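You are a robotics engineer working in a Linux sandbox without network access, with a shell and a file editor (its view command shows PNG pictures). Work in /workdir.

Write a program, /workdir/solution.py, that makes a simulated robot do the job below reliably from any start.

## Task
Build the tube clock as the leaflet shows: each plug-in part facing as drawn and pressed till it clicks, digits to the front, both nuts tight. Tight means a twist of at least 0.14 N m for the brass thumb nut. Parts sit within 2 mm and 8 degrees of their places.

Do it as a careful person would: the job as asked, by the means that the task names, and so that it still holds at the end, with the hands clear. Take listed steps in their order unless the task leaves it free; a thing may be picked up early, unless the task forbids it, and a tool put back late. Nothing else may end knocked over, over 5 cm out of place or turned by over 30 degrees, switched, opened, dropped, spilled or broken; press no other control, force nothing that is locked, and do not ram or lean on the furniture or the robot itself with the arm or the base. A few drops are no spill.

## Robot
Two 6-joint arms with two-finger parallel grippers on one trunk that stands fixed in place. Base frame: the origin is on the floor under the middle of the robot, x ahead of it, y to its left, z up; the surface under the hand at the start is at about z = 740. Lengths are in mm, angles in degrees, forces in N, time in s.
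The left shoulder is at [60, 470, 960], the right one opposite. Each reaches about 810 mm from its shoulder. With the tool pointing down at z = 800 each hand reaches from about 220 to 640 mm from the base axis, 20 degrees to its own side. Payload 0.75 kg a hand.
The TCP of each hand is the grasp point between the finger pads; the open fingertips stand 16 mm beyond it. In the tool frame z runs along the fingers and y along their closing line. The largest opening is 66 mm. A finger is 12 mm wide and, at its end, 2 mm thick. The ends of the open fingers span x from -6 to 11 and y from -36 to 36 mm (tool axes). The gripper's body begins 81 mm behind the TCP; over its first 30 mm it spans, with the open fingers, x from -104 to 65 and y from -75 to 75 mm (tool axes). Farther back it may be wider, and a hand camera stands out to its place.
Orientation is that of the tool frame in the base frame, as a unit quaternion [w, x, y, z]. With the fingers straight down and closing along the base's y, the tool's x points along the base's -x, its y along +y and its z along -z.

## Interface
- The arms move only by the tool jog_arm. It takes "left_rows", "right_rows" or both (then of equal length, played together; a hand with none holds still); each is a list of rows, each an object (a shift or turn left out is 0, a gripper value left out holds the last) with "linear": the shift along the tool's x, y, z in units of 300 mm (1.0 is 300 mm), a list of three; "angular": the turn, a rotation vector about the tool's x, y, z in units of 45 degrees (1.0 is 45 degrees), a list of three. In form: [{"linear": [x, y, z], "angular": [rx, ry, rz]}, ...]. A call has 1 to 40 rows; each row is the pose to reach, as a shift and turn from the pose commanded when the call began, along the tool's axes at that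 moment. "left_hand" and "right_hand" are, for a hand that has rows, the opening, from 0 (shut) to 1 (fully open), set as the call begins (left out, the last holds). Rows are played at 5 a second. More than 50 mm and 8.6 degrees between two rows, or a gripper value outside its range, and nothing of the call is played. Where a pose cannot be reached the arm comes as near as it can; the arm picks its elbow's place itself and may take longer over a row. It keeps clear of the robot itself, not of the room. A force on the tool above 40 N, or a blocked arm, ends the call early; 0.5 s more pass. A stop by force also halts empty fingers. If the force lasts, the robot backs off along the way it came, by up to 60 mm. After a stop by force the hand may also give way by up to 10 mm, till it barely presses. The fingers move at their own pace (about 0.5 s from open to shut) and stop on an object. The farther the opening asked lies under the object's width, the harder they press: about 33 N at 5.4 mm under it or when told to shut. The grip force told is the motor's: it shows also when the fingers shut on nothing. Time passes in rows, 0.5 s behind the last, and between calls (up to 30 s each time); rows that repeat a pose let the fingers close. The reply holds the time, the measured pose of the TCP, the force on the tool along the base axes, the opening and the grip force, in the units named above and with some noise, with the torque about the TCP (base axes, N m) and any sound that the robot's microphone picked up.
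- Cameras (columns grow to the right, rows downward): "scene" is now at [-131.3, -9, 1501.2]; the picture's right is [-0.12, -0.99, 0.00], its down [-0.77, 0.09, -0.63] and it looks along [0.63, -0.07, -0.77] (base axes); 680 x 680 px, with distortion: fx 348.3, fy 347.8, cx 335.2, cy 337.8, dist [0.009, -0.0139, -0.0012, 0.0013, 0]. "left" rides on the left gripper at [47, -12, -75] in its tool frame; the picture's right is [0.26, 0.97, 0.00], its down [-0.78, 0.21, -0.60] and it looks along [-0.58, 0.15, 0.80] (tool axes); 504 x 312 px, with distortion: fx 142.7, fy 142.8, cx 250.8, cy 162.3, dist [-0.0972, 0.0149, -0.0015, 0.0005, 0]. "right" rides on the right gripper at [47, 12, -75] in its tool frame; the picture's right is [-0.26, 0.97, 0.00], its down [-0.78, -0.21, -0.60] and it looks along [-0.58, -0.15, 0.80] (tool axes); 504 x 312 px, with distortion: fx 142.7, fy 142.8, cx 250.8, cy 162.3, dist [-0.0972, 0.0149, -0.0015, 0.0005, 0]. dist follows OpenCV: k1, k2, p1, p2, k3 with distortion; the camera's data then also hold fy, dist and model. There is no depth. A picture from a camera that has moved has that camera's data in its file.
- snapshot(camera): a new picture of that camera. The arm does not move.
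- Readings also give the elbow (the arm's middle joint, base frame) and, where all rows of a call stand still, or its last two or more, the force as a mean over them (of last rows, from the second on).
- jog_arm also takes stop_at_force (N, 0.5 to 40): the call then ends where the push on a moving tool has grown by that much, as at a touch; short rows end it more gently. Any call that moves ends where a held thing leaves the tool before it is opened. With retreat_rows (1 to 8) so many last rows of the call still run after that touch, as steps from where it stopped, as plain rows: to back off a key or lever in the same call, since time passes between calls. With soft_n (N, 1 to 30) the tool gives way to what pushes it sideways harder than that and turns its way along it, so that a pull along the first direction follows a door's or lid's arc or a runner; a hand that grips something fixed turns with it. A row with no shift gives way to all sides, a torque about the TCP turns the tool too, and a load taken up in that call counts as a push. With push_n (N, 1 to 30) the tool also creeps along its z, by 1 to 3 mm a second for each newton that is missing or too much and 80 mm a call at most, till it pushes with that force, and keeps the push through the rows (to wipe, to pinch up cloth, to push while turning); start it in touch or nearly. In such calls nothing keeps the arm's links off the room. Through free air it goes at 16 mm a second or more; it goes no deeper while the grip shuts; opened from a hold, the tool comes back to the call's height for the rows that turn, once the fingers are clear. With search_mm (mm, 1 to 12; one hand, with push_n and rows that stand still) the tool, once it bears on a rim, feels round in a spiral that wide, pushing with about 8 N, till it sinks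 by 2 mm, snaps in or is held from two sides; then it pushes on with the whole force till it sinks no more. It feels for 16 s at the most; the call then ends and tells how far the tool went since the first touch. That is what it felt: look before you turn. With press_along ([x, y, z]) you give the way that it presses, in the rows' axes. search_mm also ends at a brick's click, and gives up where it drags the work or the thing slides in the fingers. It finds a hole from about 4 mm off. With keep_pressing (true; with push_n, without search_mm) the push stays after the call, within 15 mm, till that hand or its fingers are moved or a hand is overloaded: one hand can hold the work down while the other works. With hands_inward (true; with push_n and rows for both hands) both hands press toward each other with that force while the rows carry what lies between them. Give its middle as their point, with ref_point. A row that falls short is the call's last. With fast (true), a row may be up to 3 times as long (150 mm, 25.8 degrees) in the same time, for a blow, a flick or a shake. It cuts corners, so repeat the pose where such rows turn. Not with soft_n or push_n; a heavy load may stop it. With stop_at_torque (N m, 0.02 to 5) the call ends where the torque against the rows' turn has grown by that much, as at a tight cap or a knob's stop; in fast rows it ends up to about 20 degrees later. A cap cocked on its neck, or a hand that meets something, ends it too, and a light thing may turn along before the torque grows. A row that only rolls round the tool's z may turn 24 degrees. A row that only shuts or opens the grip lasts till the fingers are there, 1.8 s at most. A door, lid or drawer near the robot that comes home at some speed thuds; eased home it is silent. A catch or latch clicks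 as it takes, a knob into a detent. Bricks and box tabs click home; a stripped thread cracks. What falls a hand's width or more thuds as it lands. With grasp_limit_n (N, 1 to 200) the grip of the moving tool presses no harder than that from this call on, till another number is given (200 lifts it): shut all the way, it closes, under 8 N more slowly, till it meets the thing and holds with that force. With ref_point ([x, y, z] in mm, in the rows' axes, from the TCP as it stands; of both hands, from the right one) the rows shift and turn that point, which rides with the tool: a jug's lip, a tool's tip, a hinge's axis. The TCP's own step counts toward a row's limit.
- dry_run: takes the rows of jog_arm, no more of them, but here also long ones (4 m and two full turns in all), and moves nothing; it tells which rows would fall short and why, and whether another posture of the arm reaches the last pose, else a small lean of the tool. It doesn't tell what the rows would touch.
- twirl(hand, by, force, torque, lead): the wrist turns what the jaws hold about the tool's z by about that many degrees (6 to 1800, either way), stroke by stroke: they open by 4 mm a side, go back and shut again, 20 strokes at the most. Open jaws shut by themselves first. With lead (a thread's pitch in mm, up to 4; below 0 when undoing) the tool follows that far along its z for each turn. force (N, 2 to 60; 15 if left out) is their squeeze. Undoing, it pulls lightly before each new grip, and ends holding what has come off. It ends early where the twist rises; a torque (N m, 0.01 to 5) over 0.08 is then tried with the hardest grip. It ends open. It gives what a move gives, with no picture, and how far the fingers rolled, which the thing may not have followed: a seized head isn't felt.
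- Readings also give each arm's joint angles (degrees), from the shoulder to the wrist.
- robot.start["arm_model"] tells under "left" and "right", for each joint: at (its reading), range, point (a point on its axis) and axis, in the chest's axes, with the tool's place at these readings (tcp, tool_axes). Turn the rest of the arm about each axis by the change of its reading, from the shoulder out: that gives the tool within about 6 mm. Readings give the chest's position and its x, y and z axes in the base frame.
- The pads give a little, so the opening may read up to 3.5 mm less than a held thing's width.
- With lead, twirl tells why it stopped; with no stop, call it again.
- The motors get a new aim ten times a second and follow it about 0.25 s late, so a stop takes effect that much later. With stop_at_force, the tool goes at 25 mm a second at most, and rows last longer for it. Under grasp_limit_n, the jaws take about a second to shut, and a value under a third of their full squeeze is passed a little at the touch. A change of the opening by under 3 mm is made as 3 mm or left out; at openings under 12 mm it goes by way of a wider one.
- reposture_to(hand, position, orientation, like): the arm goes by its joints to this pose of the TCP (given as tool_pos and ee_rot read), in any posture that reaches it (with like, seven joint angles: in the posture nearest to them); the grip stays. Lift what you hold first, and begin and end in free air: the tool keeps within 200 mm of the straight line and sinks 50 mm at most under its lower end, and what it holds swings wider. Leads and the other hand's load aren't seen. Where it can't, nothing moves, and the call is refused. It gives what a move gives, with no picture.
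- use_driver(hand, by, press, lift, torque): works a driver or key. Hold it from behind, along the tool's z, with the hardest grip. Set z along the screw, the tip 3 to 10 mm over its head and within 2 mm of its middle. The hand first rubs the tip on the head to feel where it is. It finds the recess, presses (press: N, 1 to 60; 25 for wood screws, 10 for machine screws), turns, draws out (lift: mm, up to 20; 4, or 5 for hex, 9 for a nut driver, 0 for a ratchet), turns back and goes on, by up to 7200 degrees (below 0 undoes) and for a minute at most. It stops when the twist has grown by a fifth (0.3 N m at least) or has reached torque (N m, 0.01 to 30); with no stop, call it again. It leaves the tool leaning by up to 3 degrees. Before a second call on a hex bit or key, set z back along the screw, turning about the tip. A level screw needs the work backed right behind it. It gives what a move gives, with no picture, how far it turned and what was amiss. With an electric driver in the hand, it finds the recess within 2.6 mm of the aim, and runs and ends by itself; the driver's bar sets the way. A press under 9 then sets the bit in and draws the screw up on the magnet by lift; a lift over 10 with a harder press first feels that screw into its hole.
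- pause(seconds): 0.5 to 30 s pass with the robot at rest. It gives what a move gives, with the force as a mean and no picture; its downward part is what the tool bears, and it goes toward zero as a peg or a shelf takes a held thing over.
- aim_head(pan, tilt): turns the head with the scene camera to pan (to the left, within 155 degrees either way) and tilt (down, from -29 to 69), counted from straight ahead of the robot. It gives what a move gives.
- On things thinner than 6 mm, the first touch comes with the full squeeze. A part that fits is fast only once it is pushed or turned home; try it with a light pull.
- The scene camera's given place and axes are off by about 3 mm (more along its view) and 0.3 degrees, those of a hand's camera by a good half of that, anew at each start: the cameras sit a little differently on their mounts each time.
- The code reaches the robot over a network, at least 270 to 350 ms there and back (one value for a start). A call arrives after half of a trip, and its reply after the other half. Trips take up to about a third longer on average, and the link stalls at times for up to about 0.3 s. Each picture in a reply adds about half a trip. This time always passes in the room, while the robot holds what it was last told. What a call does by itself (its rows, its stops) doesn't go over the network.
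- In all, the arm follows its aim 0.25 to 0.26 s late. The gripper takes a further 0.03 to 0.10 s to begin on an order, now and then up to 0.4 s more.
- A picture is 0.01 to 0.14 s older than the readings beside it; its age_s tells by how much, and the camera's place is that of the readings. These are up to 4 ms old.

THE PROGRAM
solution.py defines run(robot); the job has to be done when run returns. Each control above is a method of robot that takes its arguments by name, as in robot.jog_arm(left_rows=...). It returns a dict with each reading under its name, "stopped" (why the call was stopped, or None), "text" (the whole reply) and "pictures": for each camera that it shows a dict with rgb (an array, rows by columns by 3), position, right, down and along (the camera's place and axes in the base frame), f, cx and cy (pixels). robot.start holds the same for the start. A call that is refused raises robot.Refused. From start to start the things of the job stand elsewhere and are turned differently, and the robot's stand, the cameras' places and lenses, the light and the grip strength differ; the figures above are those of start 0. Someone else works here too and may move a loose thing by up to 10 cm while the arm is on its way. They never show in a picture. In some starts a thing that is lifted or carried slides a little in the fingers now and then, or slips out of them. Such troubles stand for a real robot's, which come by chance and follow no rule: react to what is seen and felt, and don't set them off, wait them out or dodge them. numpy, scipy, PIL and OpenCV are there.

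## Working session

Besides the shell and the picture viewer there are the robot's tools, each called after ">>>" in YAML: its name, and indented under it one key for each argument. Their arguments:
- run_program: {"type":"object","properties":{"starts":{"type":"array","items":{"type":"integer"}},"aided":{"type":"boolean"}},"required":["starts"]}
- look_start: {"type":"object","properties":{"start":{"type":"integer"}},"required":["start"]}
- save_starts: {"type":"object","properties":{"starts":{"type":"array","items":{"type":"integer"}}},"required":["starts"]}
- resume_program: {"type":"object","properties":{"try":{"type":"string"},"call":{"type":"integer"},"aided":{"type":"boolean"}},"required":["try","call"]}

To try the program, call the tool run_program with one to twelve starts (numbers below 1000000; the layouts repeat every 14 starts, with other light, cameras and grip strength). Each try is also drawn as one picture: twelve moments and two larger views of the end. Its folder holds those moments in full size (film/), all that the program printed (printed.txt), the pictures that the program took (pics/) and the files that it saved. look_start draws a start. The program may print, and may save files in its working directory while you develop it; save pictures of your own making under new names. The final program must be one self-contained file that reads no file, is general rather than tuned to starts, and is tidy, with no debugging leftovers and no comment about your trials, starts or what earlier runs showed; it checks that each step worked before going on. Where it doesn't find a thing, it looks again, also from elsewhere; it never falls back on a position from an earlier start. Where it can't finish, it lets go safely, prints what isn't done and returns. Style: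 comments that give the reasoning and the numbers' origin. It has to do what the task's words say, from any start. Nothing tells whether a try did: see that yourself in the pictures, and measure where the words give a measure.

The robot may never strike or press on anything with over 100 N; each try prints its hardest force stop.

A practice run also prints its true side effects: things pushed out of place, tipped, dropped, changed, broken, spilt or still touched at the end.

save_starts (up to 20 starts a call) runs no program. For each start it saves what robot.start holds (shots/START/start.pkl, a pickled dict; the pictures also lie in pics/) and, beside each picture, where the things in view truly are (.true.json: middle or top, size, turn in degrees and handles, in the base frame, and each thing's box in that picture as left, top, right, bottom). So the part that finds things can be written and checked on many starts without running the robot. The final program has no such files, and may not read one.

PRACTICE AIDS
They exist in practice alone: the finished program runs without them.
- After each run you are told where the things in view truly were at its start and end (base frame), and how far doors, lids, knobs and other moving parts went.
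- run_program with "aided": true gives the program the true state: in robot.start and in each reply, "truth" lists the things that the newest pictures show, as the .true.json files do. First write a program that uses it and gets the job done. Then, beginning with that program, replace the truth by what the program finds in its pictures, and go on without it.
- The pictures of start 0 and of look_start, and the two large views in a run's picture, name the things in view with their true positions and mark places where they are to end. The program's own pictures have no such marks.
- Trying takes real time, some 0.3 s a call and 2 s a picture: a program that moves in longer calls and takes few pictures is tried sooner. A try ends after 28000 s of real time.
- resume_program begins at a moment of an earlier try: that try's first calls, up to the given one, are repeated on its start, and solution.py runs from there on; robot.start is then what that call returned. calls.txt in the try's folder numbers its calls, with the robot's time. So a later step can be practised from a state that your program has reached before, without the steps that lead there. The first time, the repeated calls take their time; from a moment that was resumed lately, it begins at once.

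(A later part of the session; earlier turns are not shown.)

```bash
cd /workdir/runs/026*; cut -c1-330 out.txt | head -120
```

```text
survey #0 base err [2.1 4.0 0.0] 0.5 plat err [0.8 4.1 0.0] -0.2|slee err [-1.0 4.4 0.0]|slee err [2.0 4.1 0.0]|nut err [1.1 4.5 0.0]|nut err [1.6 3.7 0.0]|blue err [0.7 3.0 -0.5] -10.0|chip err [1.8 3.6 0.0] -5.0|buzz err [2.2 3.5 0.0]|red  err [0.0 2.4 0.0] 7.0 rack 
learn right 7 blur 0.55 mount [47.2 11.5 -75.2] off [0.1 0.1 -0.3 1.0 -1.6 0.3] err [2.6 4.0 0.0] 0.6
survey #8 base err [2.7 4.0 0.0] 0.5 plat err [1.2 4.2 0.0] -0.2|slee err [-0.5 4.5 0.0]|slee err [2.5 4.2 0.0]|nut err [1.6 4.6 0.0]|nut err [2.1 3.8 0.0]|blue err [1.2 3.1 -0.5] -10.0|chip err [2.3 3.7 -0.0] -5.0|buzz err [2.7 3.6 0.0]|red  err [0.5 2.5 0.0] 7.0 rack 
== place_base call 20
  plan base [436.7 -35.0] -151.47 right lean -0 roll -0 w 19 to [300.0 -20.0] leeway 5.94 24.0
   base #9 0.73 0.97 moved [-0.0 -0.0 -0.0 -0.0] err [2.6 4.1 -0.0] 0.5
   loose #9 base 0.73 0.97 moved [-0.0 -0.0 -0.0] err [2.7 4.0 0.0] 0.5
   base #10 0.63 0.93 moved [-0.1 -0.1 0.2 0.0] err [2.4 4.0 0.2] 0.5
   loose #10 base 0.63 0.93 moved [-0.1 -0.1 0.0] err [2.5 3.9 0.0] 0.5
  took base open 17.0 hold [4.6 -14.0 37.5] call 32
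   held #11 0.61 moved [-0.8 0.2 -0.4 -0.5 -1.6 0.3] err [2.9 4.3 0.3] 0.3 tilt 1
survey #12 base err [2.1 3.2 0.0] -0.0 plat err [1.3 4.1 0.0] -0.2|slee err [-0.5 4.5 0.0]|slee err [2.5 4.2 0.0]|nut err [1.6 4.6 0.0]|nut err [2.1 3.8 0.0]|blue err [1.2 3.1 -0.5] -10.0|chip err [2.3 3.7 0.0] -5.0|buzz err [2.7 3.6 0.0]|red  err [0.5 2.5 0.0] 7.0 rack 
learn right 10 blur 0.55 mount [47.2 11.5 -75.3] off [0.1 0.1 -0.3 1.0 -1.6 0.3] err [2.2 2.7 0.0] 0.0
learn left 7 blur 0.8 mount [48.3 -12.1 -75.1] off [1.6 -0.2 -0.4 -3.7 -0.0 1.1] err [7.5 -0.9 0.0] -0.3
survey #23 base err [7.3 -0.8 0.0] -0.0 plat err [6.7 0.0 0.0] -0.2|slee err [4.9 0.4 0.0]|slee err [7.8 0.1 0.0]|nut err [6.9 0.5 0.0]|nut err [7.5 -0.3 0.0]|blue err [6.6 -1.1 -0.5] -10.0|chip err [7.7 -0.4 0.0] -5.0|buzz err [8.1 -0.5 0.0]|red  err [5.9 -1.6 0.0] 7.0 rack 
== chip call 69
  plan chip [511.7 -191.4] 162.0 right lean 5 roll -0 w 16 to [322.3 32.2] leeway 19.34 14.73
   loose #24 chip 0.6 1.0 moved [0.7 -1.2 4.7] err [8.4 -1.6 0.0] -0.3
.build()
                   ~~~~~~~~~^^
  File "solution.py", line 1818, in build
    self.mount(name)
    ~~~~~~~~~~^^^^^^
  File "solution.py", line 1870, in g
    r=f(*a,**k)
  File "solution.py", line 1725, in mount
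    arm, seat = self.fetch(name)
                ~~~~~~~~~~^^^^^^
  File "solution.py", line 1566, in fetch
    taken = self.take(thing, [(self.seat_cost(name, seat), base @ seat @ level(0, 0, 0, yaw))
                              for seat in bench.wanted(name) for yaw in (ALL_ROUND if thing.kind.round else [0])])
  File "solution.py", line 1870, in g
    r=f(*a,**k)
  File "solution.py", line 1450, in take
    self.see_loose(arm, thing, 8)
    ~~~~~~~~~~~~~~^^^^^^^^^^^^^^^
  File "solution.py", line 1870, in g
    r=f(*a,**k)
  File "solution.py", line 1400, in see_loose
    raise Trouble(f"the {kind.name} is not where it was")
sol.Trouble: the chip is not where it was
```

```bash
cd /workdir; ls; wc -l src/*.py dev/*.py; cat dev/build.sh; cat src/10_geom.py src/20_vision.py
```

```text
dev
pics
runs
shots
solution.py
src
start0
v
    76 src/10_geom.py
   350 src/20_vision.py
   105 src/30_things.py
   156 src/40_look.py
   253 src/50_arm.py
    75 src/55_room.py
    52 src/60_calib.py
   118 src/70_bench.py
    99 src/75_plan.py
   224 src/80_job.py
   315 src/85_steps.py
    12 dev/ba1.py
    37 dev/ba2.py
    37 dev/basefit.py
    26 dev/basefit2.py
    12 dev/basefit3.py
    32 dev/basefit4.py
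    17 dev/common.py
    19 dev/det.py
    17 dev/e1.py
    23 dev/e10.py
    19 dev/e11.py
    22 dev/e12.py
    16 dev/e13.py
    14 dev/e14.py
    23 dev/e15.py
    34 dev/e16.py
    19 dev/e17.py
    17 dev/e2.py
    13 dev/e3.py
    24 dev/e4.py
    35 dev/e5.py
    18 dev/e6.py
    39 dev/e7.py
    21 dev/e8.py
    16 dev/e9.py
    35 dev/fingers.py
    72 dev/fingers2.py
    50 dev/fingers3.py
   104 dev/g.py
    25 dev/gam.py
    18 dev/gam2.py
   119 dev/h.py
    17 dev/j1.py
    14 dev/j2.py
    14 dev/j3.py
    18 dev/j4.py
    22 dev/k1.py
    10 dev/kin1.py
    44 dev/kin2.py
    17 dev/kin3.py
    22 dev/lay.py
    59 dev/lib0.py
    11 dev/ov.py
    31 dev/parts.py
    13 dev/pl.py
    19 dev/pl2.py
    29 dev/pln.py
     8 dev/prof.py
    25 dev/shape.py
     9 dev/show.py
    20 dev/t1.py
    26 dev/tube.py
    29 dev/tube2.py
    30 dev/tube3.py
    17 dev/view.py
  3312 total
#!/bin/bash
cd /workdir; cat src/[0-9]*.py "$@" > solution.py
import time

import cv2
import numpy as np
from scipy.ndimage import map_coordinates
from scipy.optimize import least_squares
from scipy.spatial.transform import Rotation

# ----------------------------------------------------------------------------
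# Poses.  A pose is a 4 x 4 matrix; lengths are in mm, angles in degrees.
# ----------------------------------------------------------------------------

X, Y, Z = np.eye(3)


def turn(vector):
    """The 3 x 3 matrix of a rotation vector."""
    return cv2.Rodrigues(np.radians(np.asarray(vector, float)))[0]


def turn_of(matrix):
    """The rotation vector of a rotation matrix or a pose."""
    return Rotation.from_matrix(matrix[:3, :3]).as_rotvec(degrees=True)


def pose(place=(0, 0, 0), axes=None):
    out = np.eye(4)
    out[:3, 3] = place
    if axes is not None:
        out[:3, :3] = axes[:3, :3]
    return out


def level(x, y, z, yaw=0.0):
    """The pose of a thing that stands upright."""
    return pose((x, y, z), turn(Z * yaw))


def inv(frame):
    return pose(-frame[:3, :3].T @ frame[:3, 3], frame[:3, :3].T)


def carry(frame, points):
    """Points given in a frame, as seen from outside of it."""
    return np.asarray(points, float) @ frame[:3, :3].T + frame[:3, 3]


def shifted(frame, by):
    return pose(frame[:3, 3] + by, frame)


def nudged(frame, step):
    """A frame shifted by step[:3] and turned about its origin by step[3:]."""
    return pose(frame[:3, 3] + step[:3], turn(step[3:]) @ frame[:3, :3])


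def gap(frame, other):
    """The step that takes other to frame."""
    return np.r_[frame[:3, 3] - other[:3, 3], turn_of(frame[:3, :3] @ other[:3, :3].T)]


def yaw_of(frame):
    return np.degrees(np.arctan2(frame[1, 0] - frame[0, 1], frame[0, 0] + frame[1, 1]))


def tilt_of(frame):
    return np.degrees(np.arccos(np.clip(frame[2, 2], -1, 1)))


def wrap(angle, period=360.0):
    return (angle + period / 2) % period - period / 2


def norm(vector):
    return float(np.linalg.norm(vector))


# ----------------------------------------------------------------------------
# Seeing.  A thing is measured by drawing its model as the camera would see it
# and moving the model until drawing and picture agree.
# ----------------------------------------------------------------------------

# Four rays a pixel, on a turned grid so that edges fall in quarter-pixel steps.
SUB_PIXELS = np.array([(-1, -3), (3, -1), (1, 3), (-3, 1)]) / 8.0
FAR = np.float32(1e6)
SHEEN = 6


def blur(image, sigma):
    if sigma <= 0:
        return image
    return cv2.GaussianBlur(image, (0, 0), sigma, borderType=cv2.BORDER_REPLICATE).reshape(image.shape)


def grow(mask, pixels):
    disc = cv2.getStructuringElement(cv2.MORPH_ELLIPSE, (2 * pixels + 1, 2 * pixels + 1))
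    return cv2.dilate(mask.astype(np.uint8), disc) > 0


class Lens:
    """A camera's pixels and their rays, with OpenCV's distortion model."""

    def __init__(self, picture):
        self.height, self.width = picture["rgb"].shape[:2]
        self.focus = np.array([picture["f"], picture.get("fy", picture["f"])])
        self.middle = np.array([picture["cx"], picture["cy"]])
        self.dist = np.array(picture.get("dist", np.zeros(5)), float)
        grid = np.stack(np.meshgrid(np.arange(self.width), np.arange(self.height)), -1)
        rays = self.rays(grid)[..., :2]
        by_row, by_column = np.gradient(rays, axis=(0, 1))
        slope = np.stack([by_column, by_row], -1)
        self.flat = rays.astype(np.float32)
        self.sub = np.stack([rays + slope @ offset for offset in SUB_PIXELS]).astype(np.float32)
        self.stretch = np.linalg.inv(slope).astype(np.float32)
        self.blur = 0.8
        self.widest = 1.3 * np.linalg.norm(rays, axis=-1).max()

    def bend(self, flat):
        k1, k2, p1, p2, k3 = self.dist
        x, y = flat[..., 0], flat[..., 1]
        r2 = x * x + y * y
        scale = 1 + r2 * (k1 + r2 * (k2 + r2 * k3))
        return np.stack([x * scale + 2 * p1 * x * y + p2 * (r2 + 2 * x * x),
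                         y * scale + 2 * p2 * x * y + p1 * (r2 + 2 * y * y)], -1)

    def rays(self, pixels):
        wanted = (np.asarray(pixels, float) - self.middle) / self.focus
        flat = wanted.copy()
        for _ in range(25):
            flat -= 0.8 * (self.bend(flat) - wanted)
        return np.concatenate([flat, np.ones_like(flat[..., :1])], -1)

    def pixels(self, points):
        """Where points in the camera's frame fall; those behind it land outside the picture."""
        flat = points[..., :2] / np.maximum(points[..., 2:], 1e-3)
        flat = flat / np.maximum(np.linalg.norm(flat, axis=-1, keepdims=True) / self.widest, 1)
        return self.bend(flat) * self.focus + self.middle

    def window(self, points, margin):
        """The part of the picture that holds these points, as left, top, right, bottom."""
        at = self.pixels(points)
        size = (self.width, self.height)
        return (*np.clip(np.floor(at.min(0) - margin), 0, size).astype(int),
                *np.clip(np.ceil(at.max(0) + margin + 1), 0, size).astype(int))


class Solid:
    """An upright prism.  Its outline and its holes are (x, y, radius) or (x, y, half length, half width).

    top, side and inner name its paints; faces with the same name share one colour.
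    A lying one has y and z swapped.
    """

    def __init__(self, outline, low, high, top, side=None, holes=(), inner=None, lying=False):
        self.outline, self.low, self.high, self.holes = outline, low, high, holes
        self.order = [0, 2, 1] if lying else [0, 1, 2]
        self.top, self.side = top, side or top
        self.inner = inner or self.side
        x, y, a, b = *outline[:3], outline[-1]
        if len(outline) == 3:
            rim = [(1.083 * np.cos(t), 1.083 * np.sin(t)) for t in np.arange(8) * np.pi / 4]
        else:
            rim = [(i, j) for i in (-1, -0.5, 0, 0.5, 1) for j in (-1, 1)]
        self.corners = np.array([(x + a * i, y + b * j, z) for i, j in rim for z in (low, high)])[:, self.order]

    def moved(self, *by):
        x, y, z = np.take(by, self.order)

        def shift(shape):
            return (shape[0] + x, shape[1] + y) + tuple(shape[2:])
        return Solid(shift(self.outline), self.low + z, self.high + z, self.top, self.side,
                     [shift(hole) for hole in self.holes], self.inner, self.order[1] == 2)


def crossing(shape, eye, dx, dy):
    """Where rays enter and leave an upright outline, and whether they do so through its ends."""
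    ex, ey = np.float32(eye[0] - shape[0]), np.float32(eye[1] - shape[1])
    if len(shape) == 3:
        square = dx * dx + dy * dy
        middle = -(ex * dx + ey * dy) / square
        rest = np.float32(shape[2] ** 2) * square - (ex * dy - ey * dx) ** 2
        half = np.sqrt(np.maximum(rest, 0)) / square
        return np.where(rest > 0, middle - half, FAR), middle + half, False, False
    mid_x, mid_y = -ex / dx, -ey / dy
    half_x, half_y = np.float32(shape[2]) / np.abs(dx), np.float32(shape[3]) / np.abs(dy)
    in_x, in_y, out_x, out_y = mid_x - half_x, mid_y - half_y, mid_x + half_x, mid_y + half_y
    return np.maximum(in_x, in_y), np.minimum(out_x, out_y), in_x > in_y, out_x < out_y


def draw(solids, seen, lens, window):
    """Casts rays at solids whose pose in the camera's frame is seen.

    Gives each ray's face number (0: none) and depth, and the faces as (paint, kind).
    """
    left, top, right, bottom = window
    flat = lens.sub[:, top:bottom, left:right]
    axes = seen[:3, :3].astype(np.float32)
    rays = [flat[..., 0] * axes[0, k] + flat[..., 1] * axes[1, k] + axes[2, k] for k in range(3)]
    for ray in rays:
        ray[np.abs(ray) < 1e-6] = 1e-6
    depth = np.full(flat.shape[:3], FAR, np.float32)
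    label = np.zeros(flat.shape[:3], np.int32)
    faces = {None: 0}

    def face(paint, kind):
        return faces.setdefault((paint, kind), len(faces))

    def wall(paint, kind, ends):
        if ends is False:
            return face(paint, kind)
        return np.where(ends, face(paint, kind + " end"), face(paint, kind))

    for solid in solids:
        a, b, c, d = lens.window(carry(seen, solid.corners), 2)
        part = np.s_[:, max(b - top, 0):max(d - top, 0), max(a - left, 0):max(c - left, 0)]
        dx, dy, dz = (rays[k][part] for k in solid.order)
        eye = inv(seen)[solid.order, 3]
        if not dx.size:
            continue
        upper, lower = np.float32(solid.high - eye[2]) / dz, np.float32(solid.low - eye[2]) / dz
        lid, floor = np.minimum(upper, lower), np.maximum(upper, lower)
        enter, leave, ends, _ = crossing(solid.outline, eye, dx, dy)
        hit = np.maximum(lid, enter)
        what = np.where(lid >= enter, face(solid.top, "top"), wall(solid.side, "side", ends))
        for hole in solid.holes:
            enter, beyond, _, ends = crossing(hole, eye, dx, dy)
            inside = (enter < hit) & (hit < beyond)
            hit = np.where(inside, beyond, hit)
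            what = np.where(inside, wall(solid.inner, "inner", ends), what)
        nearer = (hit > 0) & (hit <= np.minimum(floor, leave)) & (hit < depth[part])
        np.copyto(depth[part], hit, where=nearer)
        np.copyto(label[part], what, where=nearer)
    return label, depth, list(faces)[1:]


def corners_of(solids):
    return np.concatenate([solid.corners for solid in solids])


def nominal(faces):
    """The faces' colours under even light; walls get a good half of what tops get."""
    return np.array([np.multiply(PAINTS[paint], 1.0 if kind == "top" else 0.55) for paint, kind in faces],
                    np.float32).reshape(-1, 3)


class Shot:
    """A picture, the pose of its camera and the pixels that show something else than the work."""

    def __init__(self, rgb, lens, camera, hidden=None):
        self.image = np.asarray(rgb, np.float32)
        self.lens, self.camera = lens, camera
        self.hidden = np.zeros(self.image.shape[:2], bool) if hidden is None else hidden
        self.kept = {}

    def pixels(self, points):
        return self.lens.pixels(carry(inv(self.camera), points))

    def on_level(self, pixels, height):
        """The points at that height that show in these pixels."""
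        rays = self.lens.rays(pixels) @ self.camera[:3, :3].T
        return self.camera[:3, 3] + rays * (height - self.camera[2, 3]) / rays[..., 2:]

    def cover(self, solids, frame, margin=2):
        """The pixels that solids at this pose would fill."""
        seen = inv(self.camera) @ frame
        left, top, right, bottom = window = self.lens.window(carry(seen, corners_of(solids)), 2)
        mask = np.zeros_like(self.hidden)
        mask[top:bottom, left:right] = draw(solids, seen, self.lens, window)[0].any(0)
        return grow(mask, margin)

    def without(self, mask):
        return Shot(self.image, self.lens, self.camera, self.hidden | mask)

    def usual_colour(self, window):
        left, top, right, bottom = window
        return np.median(self.image[top:bottom:2, left:right:2].reshape(-1, 3), 0)

    def detail(self, soft):
        """The picture without its slow changes, and the square of that."""
        if soft not in self.kept:
            free = (~self.hidden).astype(np.float32)
            image = Match.spread(self.image, free, soft + 0.1)
            image = (image - Match.spread(image, free, 4 + soft)) * free[..., None]
            self.kept[soft] = image, (image ** 2).sum(-1)
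        return self.kept[soft]

    def contrast(self, size, soft):
        """The free pixels, the table with things of that size wiped off it, what was wiped off, and their products."""
        width = 2 * int(1.6 * 2 ** np.ceil(np.log2(max(size, 8)))) + 1
        if (width, soft) not in self.kept:
            free = (~self.hidden).astype(np.float32)
            filled = np.where(self.hidden[..., None], Match.spread(self.image, free, width / 6, True), self.image)
            ground = cv2.medianBlur(np.clip(filled, 0, 255).astype(np.uint8), width) * free[..., None]
            rest = Match.spread(self.image, free, soft) * free[..., None] - ground
            self.kept[width, soft] = free, ground, rest, [(a * b).sum(-1) for a, b in (
                (rest, rest), (rest, ground), (ground, ground))]
        return self.kept[width, soft]


class Match:
    """A model at one pose, laid over a picture that is softened by soft pixels."""

    def __init__(self, shot, solids, frame, soft=0.0, window=None, stiff=3.0):
        self.frame, self.shot = frame, shot
        self.seen = inv(shot.camera) @ frame
        self.window = window or shot.lens.window(carry(self.seen, corners_of(solids)), 5 + 2.5 * soft)
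        left, top, right, bottom = self.window
        self.part = np.s_[top:bottom, left:right]
        self.score = self.shown = self.area = 0.0
        if min(right - left, bottom - top) < 6:
            return
        label, self.depth, self.faces = draw(solids, self.seen, shot.lens, self.window)
        size, count = label.shape[1:], len(self.faces) + 1
        slots = np.arange(size[0] * size[1]).reshape(size) * count
        shares = np.bincount((slots + label).ravel(), minlength=slots.size * count).astype(np.float32)
        self.sigma = float(np.hypot(shot.lens.blur, soft))
        self.shares = shares = blur(shares.reshape(*size, count) / len(SUB_PIXELS), self.sigma)
        free = (~shot.hidden[self.part]).astype(np.float32)
        self.body = 1 - shares[..., 0]
        self.area = float((self.body * free).sum())
        if self.area < 8:
            return
        self.shown = self.area / float(self.body.sum())
        self.image = self.spread(shot.image[self.part], free, soft)
        # What lies behind the thing is taken to go on from around it.
        around = free * (self.body < 0.04)
        self.ground = self.spread(self.image, around, 1.5 + soft, always=True)
        self.weight = free * (blur(self.body, 1.0 + 0.5 * soft) > 0.02)
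        self.paint(stiff)

    @staticmethod
    def spread(image, known, sigma, always=False):
        """A blur that draws on the known pixels alone; with always it fills the whole window."""
        if sigma <= 0:
            return image
        stack = np.dstack([image * known[..., None], known])
        sums = blur(stack, sigma)
        if always:
            sums += 0.01 * blur(stack, 2.5 * sigma) + 1e-4 * stack.mean((0, 1))
        return sums[..., :3] / np.maximum(sums[..., 3:], 1e-9)

    def paint(self, stiff):
        """Light differs from face to face, so each gets the colour that fits best; stiff pixels' worth
        of its nominal colour keeps the small ones sensible."""
        used = self.weight > 0
        shares = self.shares[used][:, 1:]
        rest = (self.image - self.shares[..., :1] * self.ground)[used]
        expected = nominal(self.faces)
        plain = shares @ expected
        self.gain = (plain * rest).sum() / max((plain * plain).sum(), 1e-6)
        self.colours = np.linalg.solve(shares.T @ shares + stiff * np.eye(len(expected)),
                                       shares.T @ rest + stiff * self.gain * expected).astype(np.float32)
        self.own = self.shares[..., 1:] @ self.colours
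        # Sheen and shadow change the colours slowly across a face.
        lit = (self.image - self.shares[..., :1] * self.ground) * self.own * self.weight[..., None]
        sums = blur(np.dstack([lit, self.own ** 2 * self.weight[..., None]]), SHEEN * self.sigma)
        self.own *= (sums[..., :3] + 20) / (sums[..., 3:] + 20)
        self.drawn = self.own + self.shares[..., :1] * self.ground
        self.error = self.edges(self.image - self.drawn)
        # The score is the share of the picture's edges that the drawing explains.
        left_over = (self.error ** 2).sum(-1)[used].sum()
        self.score = 1 - float(left_over / max((self.edges(self.image) ** 2).sum(-1)[used].sum(), 1e-6))

    def edges(self, image):
        """Takes out slow changes, such as shadows and sheen."""
        known = self.weight[..., None]
        sigma = 2.5 * self.sigma
        return (image - blur(image * known, sigma) / np.maximum(blur(known, sigma), 1e-4)) * known

    def equations(self):
        """The normal equations for a step of the pose (mm and degrees, in the camera's outer frame)."""
        lens, camera = self.shot.lens, self.shot.camera
        reach = int(2 * self.sigma + 1.5)
        depth = self.depth.min(0)
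        nearby = cv2.erode(depth, np.ones((2 * reach + 1, 2 * reach + 1), np.uint8))
        depth = np.where(depth < FAR, cv2.erode(depth, np.ones((3, 3), np.uint8)), nearby)
        used = (self.weight > 0) & (depth < FAR)
        slopes = []
        for axis in (1, 0):
            slope = np.gradient(self.own, axis=axis) - self.ground * np.gradient(self.body, axis=axis)[..., None]
            slopes.append(self.edges(slope)[used])
        flat, depth = lens.flat[self.part][used], depth[used]
        across = np.zeros((len(flat), 2, 3), np.float32)
        across[:, 0, 0] = across[:, 1, 1] = 1
        across[:, :, 2] = -flat
        per_mm = (lens.stretch[self.part][used] @ across / depth[:, None, None]) @ camera[:3, :3].T
        arms = carry(camera, np.c_[flat, np.ones(len(flat))] * depth[:, None]) - self.frame[:3, 3]
        flow = np.concatenate([per_mm, np.radians(np.cross(arms[:, None], per_mm))], -1)
        rows = -np.stack(slopes, -1) @ flow
        error = self.error[used]
        # Errors well above the usual ones come from things that the model lacks, and count less.
        size = blur((self.error ** 2).sum(-1), 1.0)[used] / 3
        usual = max(float(np.median(size)), 2.0)
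        weight = 1 / (usual + 0.25 * size) / (4 * np.pi * self.sigma ** 2)
        weighted = (rows * weight[:, None, None]).reshape(-1, 6)
        return weighted.T @ rows.reshape(-1, 6), weighted.T @ error.ravel()


def fit(shots, solids, frame, doubt, softs=(2.0, 0.7, 0.0), prior=None, rounds=4):
    """Moves solids from frame to where one picture or several show them.

    doubt tells by how many mm and degrees the prior pose may be off.  The answer is the first
    picture's Match, with the pose's information matrix as sure.
    """
    shots = shots if isinstance(shots, list) else [shots]
    prior = frame if prior is None else prior
    pull = np.diag(1 / np.square(np.asarray(doubt, float)))
    sure = pull
    for soft in softs:
        for _ in range(rounds):
            matches = [Match(shot, solids, frame, soft) for shot in shots]
            parts = [match.equations() for match in matches if match.shown]
            if not parts:
                break
            sure = pull + sum(part[0] for part in parts)
            step = np.linalg.solve(sure, sum(part[1] for part in parts) - pull @ gap(frame, prior))
            before = shots[0].pixels(carry(frame, solids[0].corners))
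            moved = np.median(np.linalg.norm(
                shots[0].pixels(carry(nudged(frame, step), solids[0].corners)) - before, axis=-1))
            frame = nudged(frame, step * min(1, (1.5 + 1.5 * soft) / max(moved, 1e-6)))
            if moved < 0.06 + 0.2 * soft:
                break
    best = matches[0]
    best.frame, best.sure = frame, sure
    return best
```

```bash
cd /workdir; cat src/30_things.py src/40_look.py
```

```text
PAINTS = {
    "walnut": (105, 72, 55), "board": (58, 82, 62), "ring": (235, 230, 220), "ring wall": (150, 160, 150),
    "black": (38, 38, 40), "red": (165, 55, 45), "blue": (50, 80, 165), "yellow": (235, 200, 50),
    "silver": (205, 205, 205), "brass": (185, 145, 50), "gold": (205, 165, 70), "pads": (85, 100, 62),
    "hole": (15, 15, 15), "beech": (215, 180, 130), "navy": (30, 35, 80), "white": (235, 235, 235),
    "lead": (220, 215, 205), "legs": (110, 110, 110), "print": (90, 90, 90), "grey": (60, 60, 62),
    "walnut rim": (105, 72, 55), "orange": (190, 105, 50), "mica": (200, 190, 175),
    "stripe": (230, 220, 200), "screen": (50, 48, 52), "disc": (130, 125, 115), "copper": (190, 105, 55),
    "glass": (150, 125, 95), "shade": (45, 38, 28),
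}

FINGER = [np.array(points, float) for points in (
    [(0, 0, 17), (9, 0.4, 18), (9.1, 2.5, 16), (16.4, 18, -20), (13, 3, -26), (22, 25, -44),
     (20, 5.5, -69), (-25, 35, -55), (-28, 8.5, -71)],
    [(20, 11.5, -33), (24, 8, -42), (22, 9, -56), (14, 33, -33), (26, 33, -44), (22.5, 28, -56),
     (-20, 10, -60), (-18, 34, -71)],
    [(-2, 30, -52), (17, 29, -52), (14, 12, -85), (14, 34, -87), (-30, 12, -85), (-30, 45, -85),
     (-27, 10, -55)])]
FINGER_EDGES = [(np.array([(-3.2, 0.84, 10), (-14.0, 3.78, -20)]), (-1, 0)),
                (np.array([(9.94, 4.24, 12), (13.97, 12.92, -8)]), (0, -1))]


TABLE = 740.0
BOARD, SOCKET_RIM, RING_TOP, STUD_TOP = 16.7, 20.2, 24.0, 52.2
RING_Y, ROW_Y, STUD_X, STUD_Y = -14.0, 17.05, 98.0, 4.0
RINGS = (-74.0, -48.0, -13.0, 13.0, 48.0, 74.0)


def base_model():
    solids = [Solid((0, 0, 109.5, 34.55), 1.9, 13.8, "walnut rim", "walnut"),
              Solid((0, 0, 108.6, 33.65), 13.8, 14.4, "walnut", "walnut rim"), Solid((0, 0, 105, 30.8), 14.4, BOARD, "board")]
    for x in RINGS:
        at = (x, RING_Y)
        solids += [Solid((*at, 11.95), RING_TOP - 0.3, RING_TOP, "ring", holes=[(*at, 10.1)]),
                   Solid((*at, 11.95), BOARD, RING_TOP - 0.3, "ring", "ring wall", [(*at, 10.1)], "ring"),
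                   Solid((*at, 10.2), BOARD, 22.5, "lead", "ring wall", [(*at, 8.5)]),
                   Solid((*at, 5.8), BOARD, BOARD + 0.1, "pads", holes=[(*at, 4.2)])]
    for x, inside, paint in ((-55, (18.65, 8.45), "black"), (-2, (15.7, 9.65), "red"),
                             (40, (10.7, 9.65), "blue"), (70, (6.75,), "black")):
        solids.append(Solid((x, ROW_Y, *np.add(inside, 1.6)), BOARD, SOCKET_RIM, paint, holes=[(x, ROW_Y, *inside)]))
    solids += [Solid(mark, BOARD, BOARD + 0.1, paint) for mark, paint in (
        ((-69, ROW_Y, 2.8), "white"), ((-8.9, ROW_Y, 6.2, 6.2), "yellow"), ((37.6, ROW_Y, 6.2), "silver"))]
    for side in (1, -1):
        stud = (side * STUD_X, STUD_Y, 2.1)
        solids += [Solid(stud, BOARD, 43, "brass"), Solid(stud, 43, STUD_TOP, "gold")]
    return solids


BASE = base_model()
CHIP = [Solid((0, 0, 18, 6.7), 1.7, 7.9, "black"), Solid((0, 0, 18, 7.85), 0.2, 5.2, "legs", holes=[(0, 0, 30, 6.65)]),
        Solid((-14.8, 0, 2.55), 7.9, 8, "white"), Solid((3.15, 0, 11.9, 2.3), 7.9, 8, "print")]
RED = [Solid((0, 0, 15, 9), 0, 5, "black"), Solid((0, 0, 15, 9), 5, 6.9, "red"),
       Solid((-7.25, 0, 6.3, 6.45), 6.9, 14.6, "yellow"), Solid((8.1, 0, 4.4), 6.9, 15.7, "navy"),
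       Solid((8.1, 0, 3.85), 15.7, 15.8, "silver")]
BLUE = [Solid((0, 0, 10, 9), 0, 5.2, "black"), Solid((0, 0, 10, 9), 5.2, 7, "blue"),
        Solid((-2.55, 0, 6.3), 7, 10.9, "silver"), Solid((7.4, 0, 1.85, 4.8), 7, 9.3, "grey")]
BUZZER = [Solid((0, 0, 6), 0, 11.9, "black"), Solid((0, 0, 5.5), 11.9, 12, "white")]
SLEEVE = [Solid((0, 0, 7), 0, 19, "grey", "black", [(0, 0, 3.1)], "hole"), Solid((0, 0, 3.2), 0, 3, "hole")]
NUT = [Solid((0, 0, 10.4), 0.4, 12.3, "brass", holes=[(0, 0, 2.6)], inner="hole"), Solid((0, 0, 2.7), 0, 1.5, "hole")]
PLATE = [Solid((0, 0, 108, 29), 0, 2.8, "gold", holes=[(x, RING_Y, 10.5) for x in RINGS]
               + [(side * STUD_X, STUD_Y, 2.55) for side in (1, -1)])]
RESTING_PLATE = PLATE + [Solid((0, 0, 104, 26), -1, -0.1, "shade")] + [
    Solid((side * 74, RING_Y, 6, 12), -1, 0, "beech") for side in (1, -1)]

TUBE = [Solid((0, 0, 8.9), 11, 19.1, "glass", "black"), Solid((0, -8.9, 1.35, 0.2), 11, 18.7, "stripe"),
        Solid((0, 0, 7.7), 23.5, 24.1, "disc"), Solid((0, 2.4, 6.35, 0.4), 25.7, 53.4, "screen"),
        Solid((0, 33.8, 5.05), -2.3, -1.5, "copper", holes=[(0, 33.8, 4.55)], lying=True),
        Solid((0, 44.5, 4.0), -2.3, -1.5, "copper", holes=[(0, 44.5, 3.5)], lying=True),
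        Solid((0, 0, 7.6), 54.2, 54.8, "mica")]
LOOSE_TUBE = [Solid((0, 0, 8.9), 0, 11, "black")] + TUBE
RACK = [Solid((0, 0, 68, 46), 0, 16, "beech")]
TABLE_GREY = 145.0
HOLES = [(x, y) for y in (-26, 26) for x in (-46, 0, 46)]
TUBE_SKETCH = [TUBE[0], Solid((0, 0, 5), 24, 54, "screen"), TUBE[-1]]
FULL_RACK = RACK + [solid.moved(x, y, 5) for x, y in HOLES for solid in TUBE_SKETCH]


class Kind:
    """A kind of thing.  size is (half length, half width, height) or (radius, height); it is sought at
    turns step apart, looks the same after period, and lies rest above the table."""

    def __init__(self, name, solids, size, step=360, period=360, rest=0.0, sketch=None):
        self.name, self.solids, self.size, self.rest = name, solids, size, rest
        self.turns, self.sketch = np.arange(0, period, step), sketch or solids
        self.large, self.round = size[0] > 30, step == 360


KINDS = {kind.name: kind for kind in (
    Kind("base", BASE, (110, 35, 17), 6, sketch=BASE[:3] + BASE[3:27:4] + BASE[31:34]),
    Kind("rack", FULL_RACK, (68, 46, 17), 10, 180), Kind("plate", PLATE, (108, 29, 3), 6, rest=12.0, sketch=RESTING_PLATE),
    Kind("chip", CHIP, (18, 8, 8), 18), Kind("red module", RED, (15, 9, 16), 20),
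    Kind("blue module", BLUE, (10, 9, 11), 30), Kind("buzzer", BUZZER, (6, 12)), Kind("sleeve", SLEEVE, (7, 19)),
    Kind("nut", NUT, (10.5, 13)), Kind("tube", LOOSE_TUBE, (9.5, 67), 15))}

# Heights above the table of a seated part's foot, of the sockets' rims and of the studs' tops, as felt.
SEATED, RIM, STUD = 18.0, 22.0, 49.0
PLATE_SEAT, NUT_SEAT, NUT_LOOSE = 37.0, 40.0, 44.3
# The leaflet's steps in their order: what goes on, and its places on the base.
STEPS = [("chip", [(-55, ROW_Y, SEATED)]), ("red module", [(-2, ROW_Y, SEATED)]),
         ("blue module", [(40, ROW_Y, SEATED)]), ("buzzer", [(70, ROW_Y, SEATED)]),
         ("sleeve", [(side * STUD_X, STUD_Y, SEATED) for side in (-1, 1)]), ("plate", [(0, 0, PLATE_SEAT)]),
         ("nut", [(side * STUD_X, STUD_Y, NUT_SEAT) for side in (-1, 1)]),
         ("tube", [(x, RING_Y, SEATED) for x in RINGS])]
PLUGS = [name for name, _ in STEPS[:4]]

def finger_points(points, opening, sign):
    return (points + (0, opening / 2, 0)) * (1, sign, 1)


def finger_mask(lens, mount, opening):
    """The pixels of a hand's picture that its own fingers and body fill."""
    mask = np.zeros((lens.height, lens.width), np.uint8)
    steps = np.linspace(0, 1, 6, endpoint=False)[:, None]
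    for piece in FINGER:
        for sign in (1, -1):
            points = carry(inv(mount), finger_points(piece, opening, sign))
            points[:, 2] = np.maximum(points[:, 2], 2)
            flat = (points[:, :2] / points[:, 2:]).astype(np.float32)
            hull = points[cv2.convexHull(flat, returnPoints=False)[:, 0]][:, None]
            rim = (hull * (1 - steps) + np.roll(hull, -1, 0) * steps).reshape(-1, 3)
            cv2.fillPoly(mask, [np.round(lens.pixels(rim) * 8).astype(np.int32)], 1, shift=3)
    mask[int(0.86 * lens.height):] = 1
    return grow(mask, 2)


def stencil(shot, solids, frame, soft):
    """The model as this picture would show it under even light: its window, its cover and its colours."""
    seen = inv(shot.camera) @ frame
    left, top, right, bottom = window = shot.lens.window(carry(seen, corners_of(solids)), 5)
    if min(right - left, bottom - top) < 6:
        return window, np.zeros((1, 1), np.float32), None
    label, _, faces = draw(solids, seen, shot.lens, window)
    colours = np.vstack([np.zeros((1, 3), np.float32), nominal(faces)])[label].mean(0)
    return window, (label > 0).mean(0, dtype=np.float32), blur(colours, np.hypot(soft, shot.lens.blur))


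def sums(image, window, reach, weights):
    """The sum of the picture times the weights, for each shift of the window by up to reach rows and columns."""
    rows, columns = np.broadcast_to(np.ceil(reach).astype(int), 2)
    left, top, right, bottom = np.add(window, (-columns, -rows, columns, rows))
    height, width = image.shape[:2]
    part = cv2.copyMakeBorder(image[max(top, 0):bottom, max(left, 0):right], max(-top, 0), max(bottom - height, 0),
                              max(-left, 0), max(right - width, 0), cv2.BORDER_CONSTANT)
    return cv2.matchTemplate(part, weights.astype(np.float32), cv2.TM_CCORR)


def best_shift(shot, frame, window, body, scores):
    """The best score, and the pose moved on its own level to where that was."""
    row, column = np.subtract(np.unravel_index(scores.argmax(), scores.shape), np.floor_divide(scores.shape, 2))
    rows, columns = np.nonzero(body)
    middle = np.array([window[0] + columns.mean(), window[1] + rows.mean()])
    before, after = shot.on_level([middle, middle + (column, row)], frame[2, 3] + 8)
    return float(scores.max()), shifted(frame, after - before)


def slide(shot, solids, frame, reach, soft=1.0):
    """Finds a large thing by the pattern within its outline, up to reach pixels from frame."""
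    window, body, colours = stencil(shot, solids, frame, soft)
    if body.sum() < 8:
        return 0.0, frame
    drawn = colours + (1 - blur(body, np.hypot(soft, shot.lens.blur)))[..., None] * shot.usual_colour(window)
    drawn = (drawn - Match.spread(drawn, body, 4 + soft)) * body[..., None]
    image, energy = shot.detail(soft)
    scale = np.sqrt((sums(energy, window, reach, body) + 20 * body.sum()) * (drawn ** 2).sum() + 1e-6)
    return best_shift(shot, frame, window, body, sums(image, window, reach, drawn) / scale)


def spot(shot, solids, frame, reach, soft=0.6):
    """Finds a small thing by how it stands out from the table, up to reach pixels from frame.

    The score is the share of the contrast there that the model explains in its own colours.
    """
    window, body, colours = stencil(shot, solids, frame, soft)
    if body.sum() < 4:
        return 0.0, frame
    body = blur(body, np.hypot(soft, shot.lens.blur))
    near = np.minimum(8 * blur(body, 2.0), 1)
    free, ground, contrast, products = shot.contrast(np.sqrt(body.sum()), soft)

    def total(image, weights):
        return sums(image, window, reach, weights)

    # With the picture as ground * (1 - body) + gain * colours, all terms of the squared error are sums.
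    energy = total(products[0], near)
    bare = energy + 2 * total(products[1], body) + total(products[2], body ** 2)
    overlap = total(contrast, colours) + total(ground, colours * body[..., None])
    own = total(free, (colours ** 2).sum(-1)) + 1e-3
    light = total(ground, np.dstack([near / 3] * 3)) / (total(free, near) + 1e-3) / TABLE_GREY
    gain = np.clip(overlap / own, 0.7 * light, 1.4 * light)
    error = bare - 2 * gain * overlap + gain ** 2 * own
    return best_shift(shot, frame, window, body > 0.1, (energy - error) / (energy + 40 * near.sum()))


def from_above(shot, middle, span, grain):
    """A part of the table as a camera in the same place would show it looking straight down, grain mm to the pixel."""
    eye, corner = shot.camera[:3, 3], middle[:2] + span
    size = np.ceil(2 * np.asarray(span) / grain).astype(int)
    lens = Lens({"rgb": np.empty(size), "f": (eye[2] - TABLE) / grain,
                 "cx": (corner[1] - eye[1]) / grain, "cy": (corner[0] - eye[0]) / grain})
    camera = pose(eye, np.array([-Y, -X, -Z]).T)
    at = shot.pixels(carry(camera, np.dstack([lens.flat, np.ones(size)]))).astype(np.float32)
    hidden = cv2.remap(shot.hidden.astype(np.uint8), at, None, cv2.INTER_NEAREST, borderValue=1) > 0
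    return Shot(cv2.remap(blur(shot.image, 0.7), at, None, cv2.INTER_LINEAR), lens, camera, hidden)


def specks(shot, middle, span, count=45):
    """Places on the table within span of middle where something small stands out, the plainest first."""
    size = 18 * shot.lens.focus[0] / norm(middle - shot.camera[:3, 3])
    strength = blur(np.linalg.norm(shot.contrast(size, 0.6)[2], axis=-1), size / 4)
    rows, columns = np.nonzero((strength == cv2.dilate(strength, np.ones((5, 5)))) & (strength > 7))
    order = np.argsort(-strength[rows, columns])
    places = shot.on_level(np.c_[columns, rows][order], TABLE + 6) - Z * 6
    ahead = carry(inv(shot.camera), places)[:, 2] > 0
    return places[ahead & (np.abs(places - middle)[:, :2] < span).all(1)][:count]


def search(shot, kind, middle, span, count=4, sketch=None):
    """The likeliest poses of a kind of thing within span (x and y) of middle, at any turn, as (score, pose)."""
    found, sketch = [], sketch or kind.sketch
    if kind.large:
        # Tall things lean away from the camera, so the model is drawn anew for each 320 mm of the table's width.
        above = from_above(shot, middle, np.add(span, 120), 3.5)
        strips = int(span[1] / 160) + 1
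        for y in middle[1] + span[1] * ((2 * np.arange(strips) + 1) / strips - 1):
            reach = np.array([span[0], span[1] / strips]) / 3.5
            found += [slide(above, sketch, level(middle[0], y, TABLE + kind.rest, yaw), reach) for yaw in kind.turns]
    else:
        for place in specks(shot, middle, span):
            reach = 10 * shot.lens.focus[0] / norm(place - shot.camera[:3, 3])
            found += [spot(shot, sketch, level(*place, yaw), reach) for yaw in kind.turns]
    best = []
    for score, frame in sorted(found, key=lambda entry: -entry[0]):
        if len(best) < count and all(norm(frame[:2, 3] - other[:2, 3]) > max(14, kind.size[-2])
                                     or (kind.large and frame[:2, 0] @ other[:2, 0] < 0) for _, other in best):
            best.append((score, frame))
    return best


def find_mount(lens, grey, mount):
    """Shifts a camera's mount until the open fingers' straight edges fall where the picture shows them."""
    grey, given = blur(grey, 0.7), mount
    for reach in (7, 4, 2.5):
        steps, rows, misses = np.arange(-reach, reach, 0.1), [np.eye(3) * 0.2], [0.2 * gap(given, mount)[:3]]
        for (tip, root), outside in FINGER_EDGES:
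            for sign in (1, -1):
                points = finger_points(np.linspace(tip, root, 14), WIDEST, sign)
                at, *others = (lens.pixels(carry(inv(shifted(mount, by)), points)) for by in (0 * X, X, Y, Z))
                across = (at[-1] - at[0])[::-1] * (1, -1) / norm(at[-1] - at[0])
                across *= np.sign(across @ (np.multiply(outside, (sign, 1))))
                spots = at[:, None] + steps[:, None] * across
                beyond, before = (map_coordinates(grey, (spots + k * across).T[::-1]).T for k in (0.7, -0.7))
                rise = beyond - before
                found = (rise.max(1) > 8) & (rise.argmax(1) % (len(steps) - 1) > 0)
                if found.sum() > 5:
                    for half in np.array_split(np.flatnonzero(found), 2):
                        rows.append([[(other - at)[half].mean(0) @ across for other in others]])
                        misses.append([np.median(steps[rise.argmax(1)[half]])])
        mount = shifted(mount, np.linalg.lstsq(np.vstack(rows), np.concatenate(misses), rcond=None)[0])
    return mount
```

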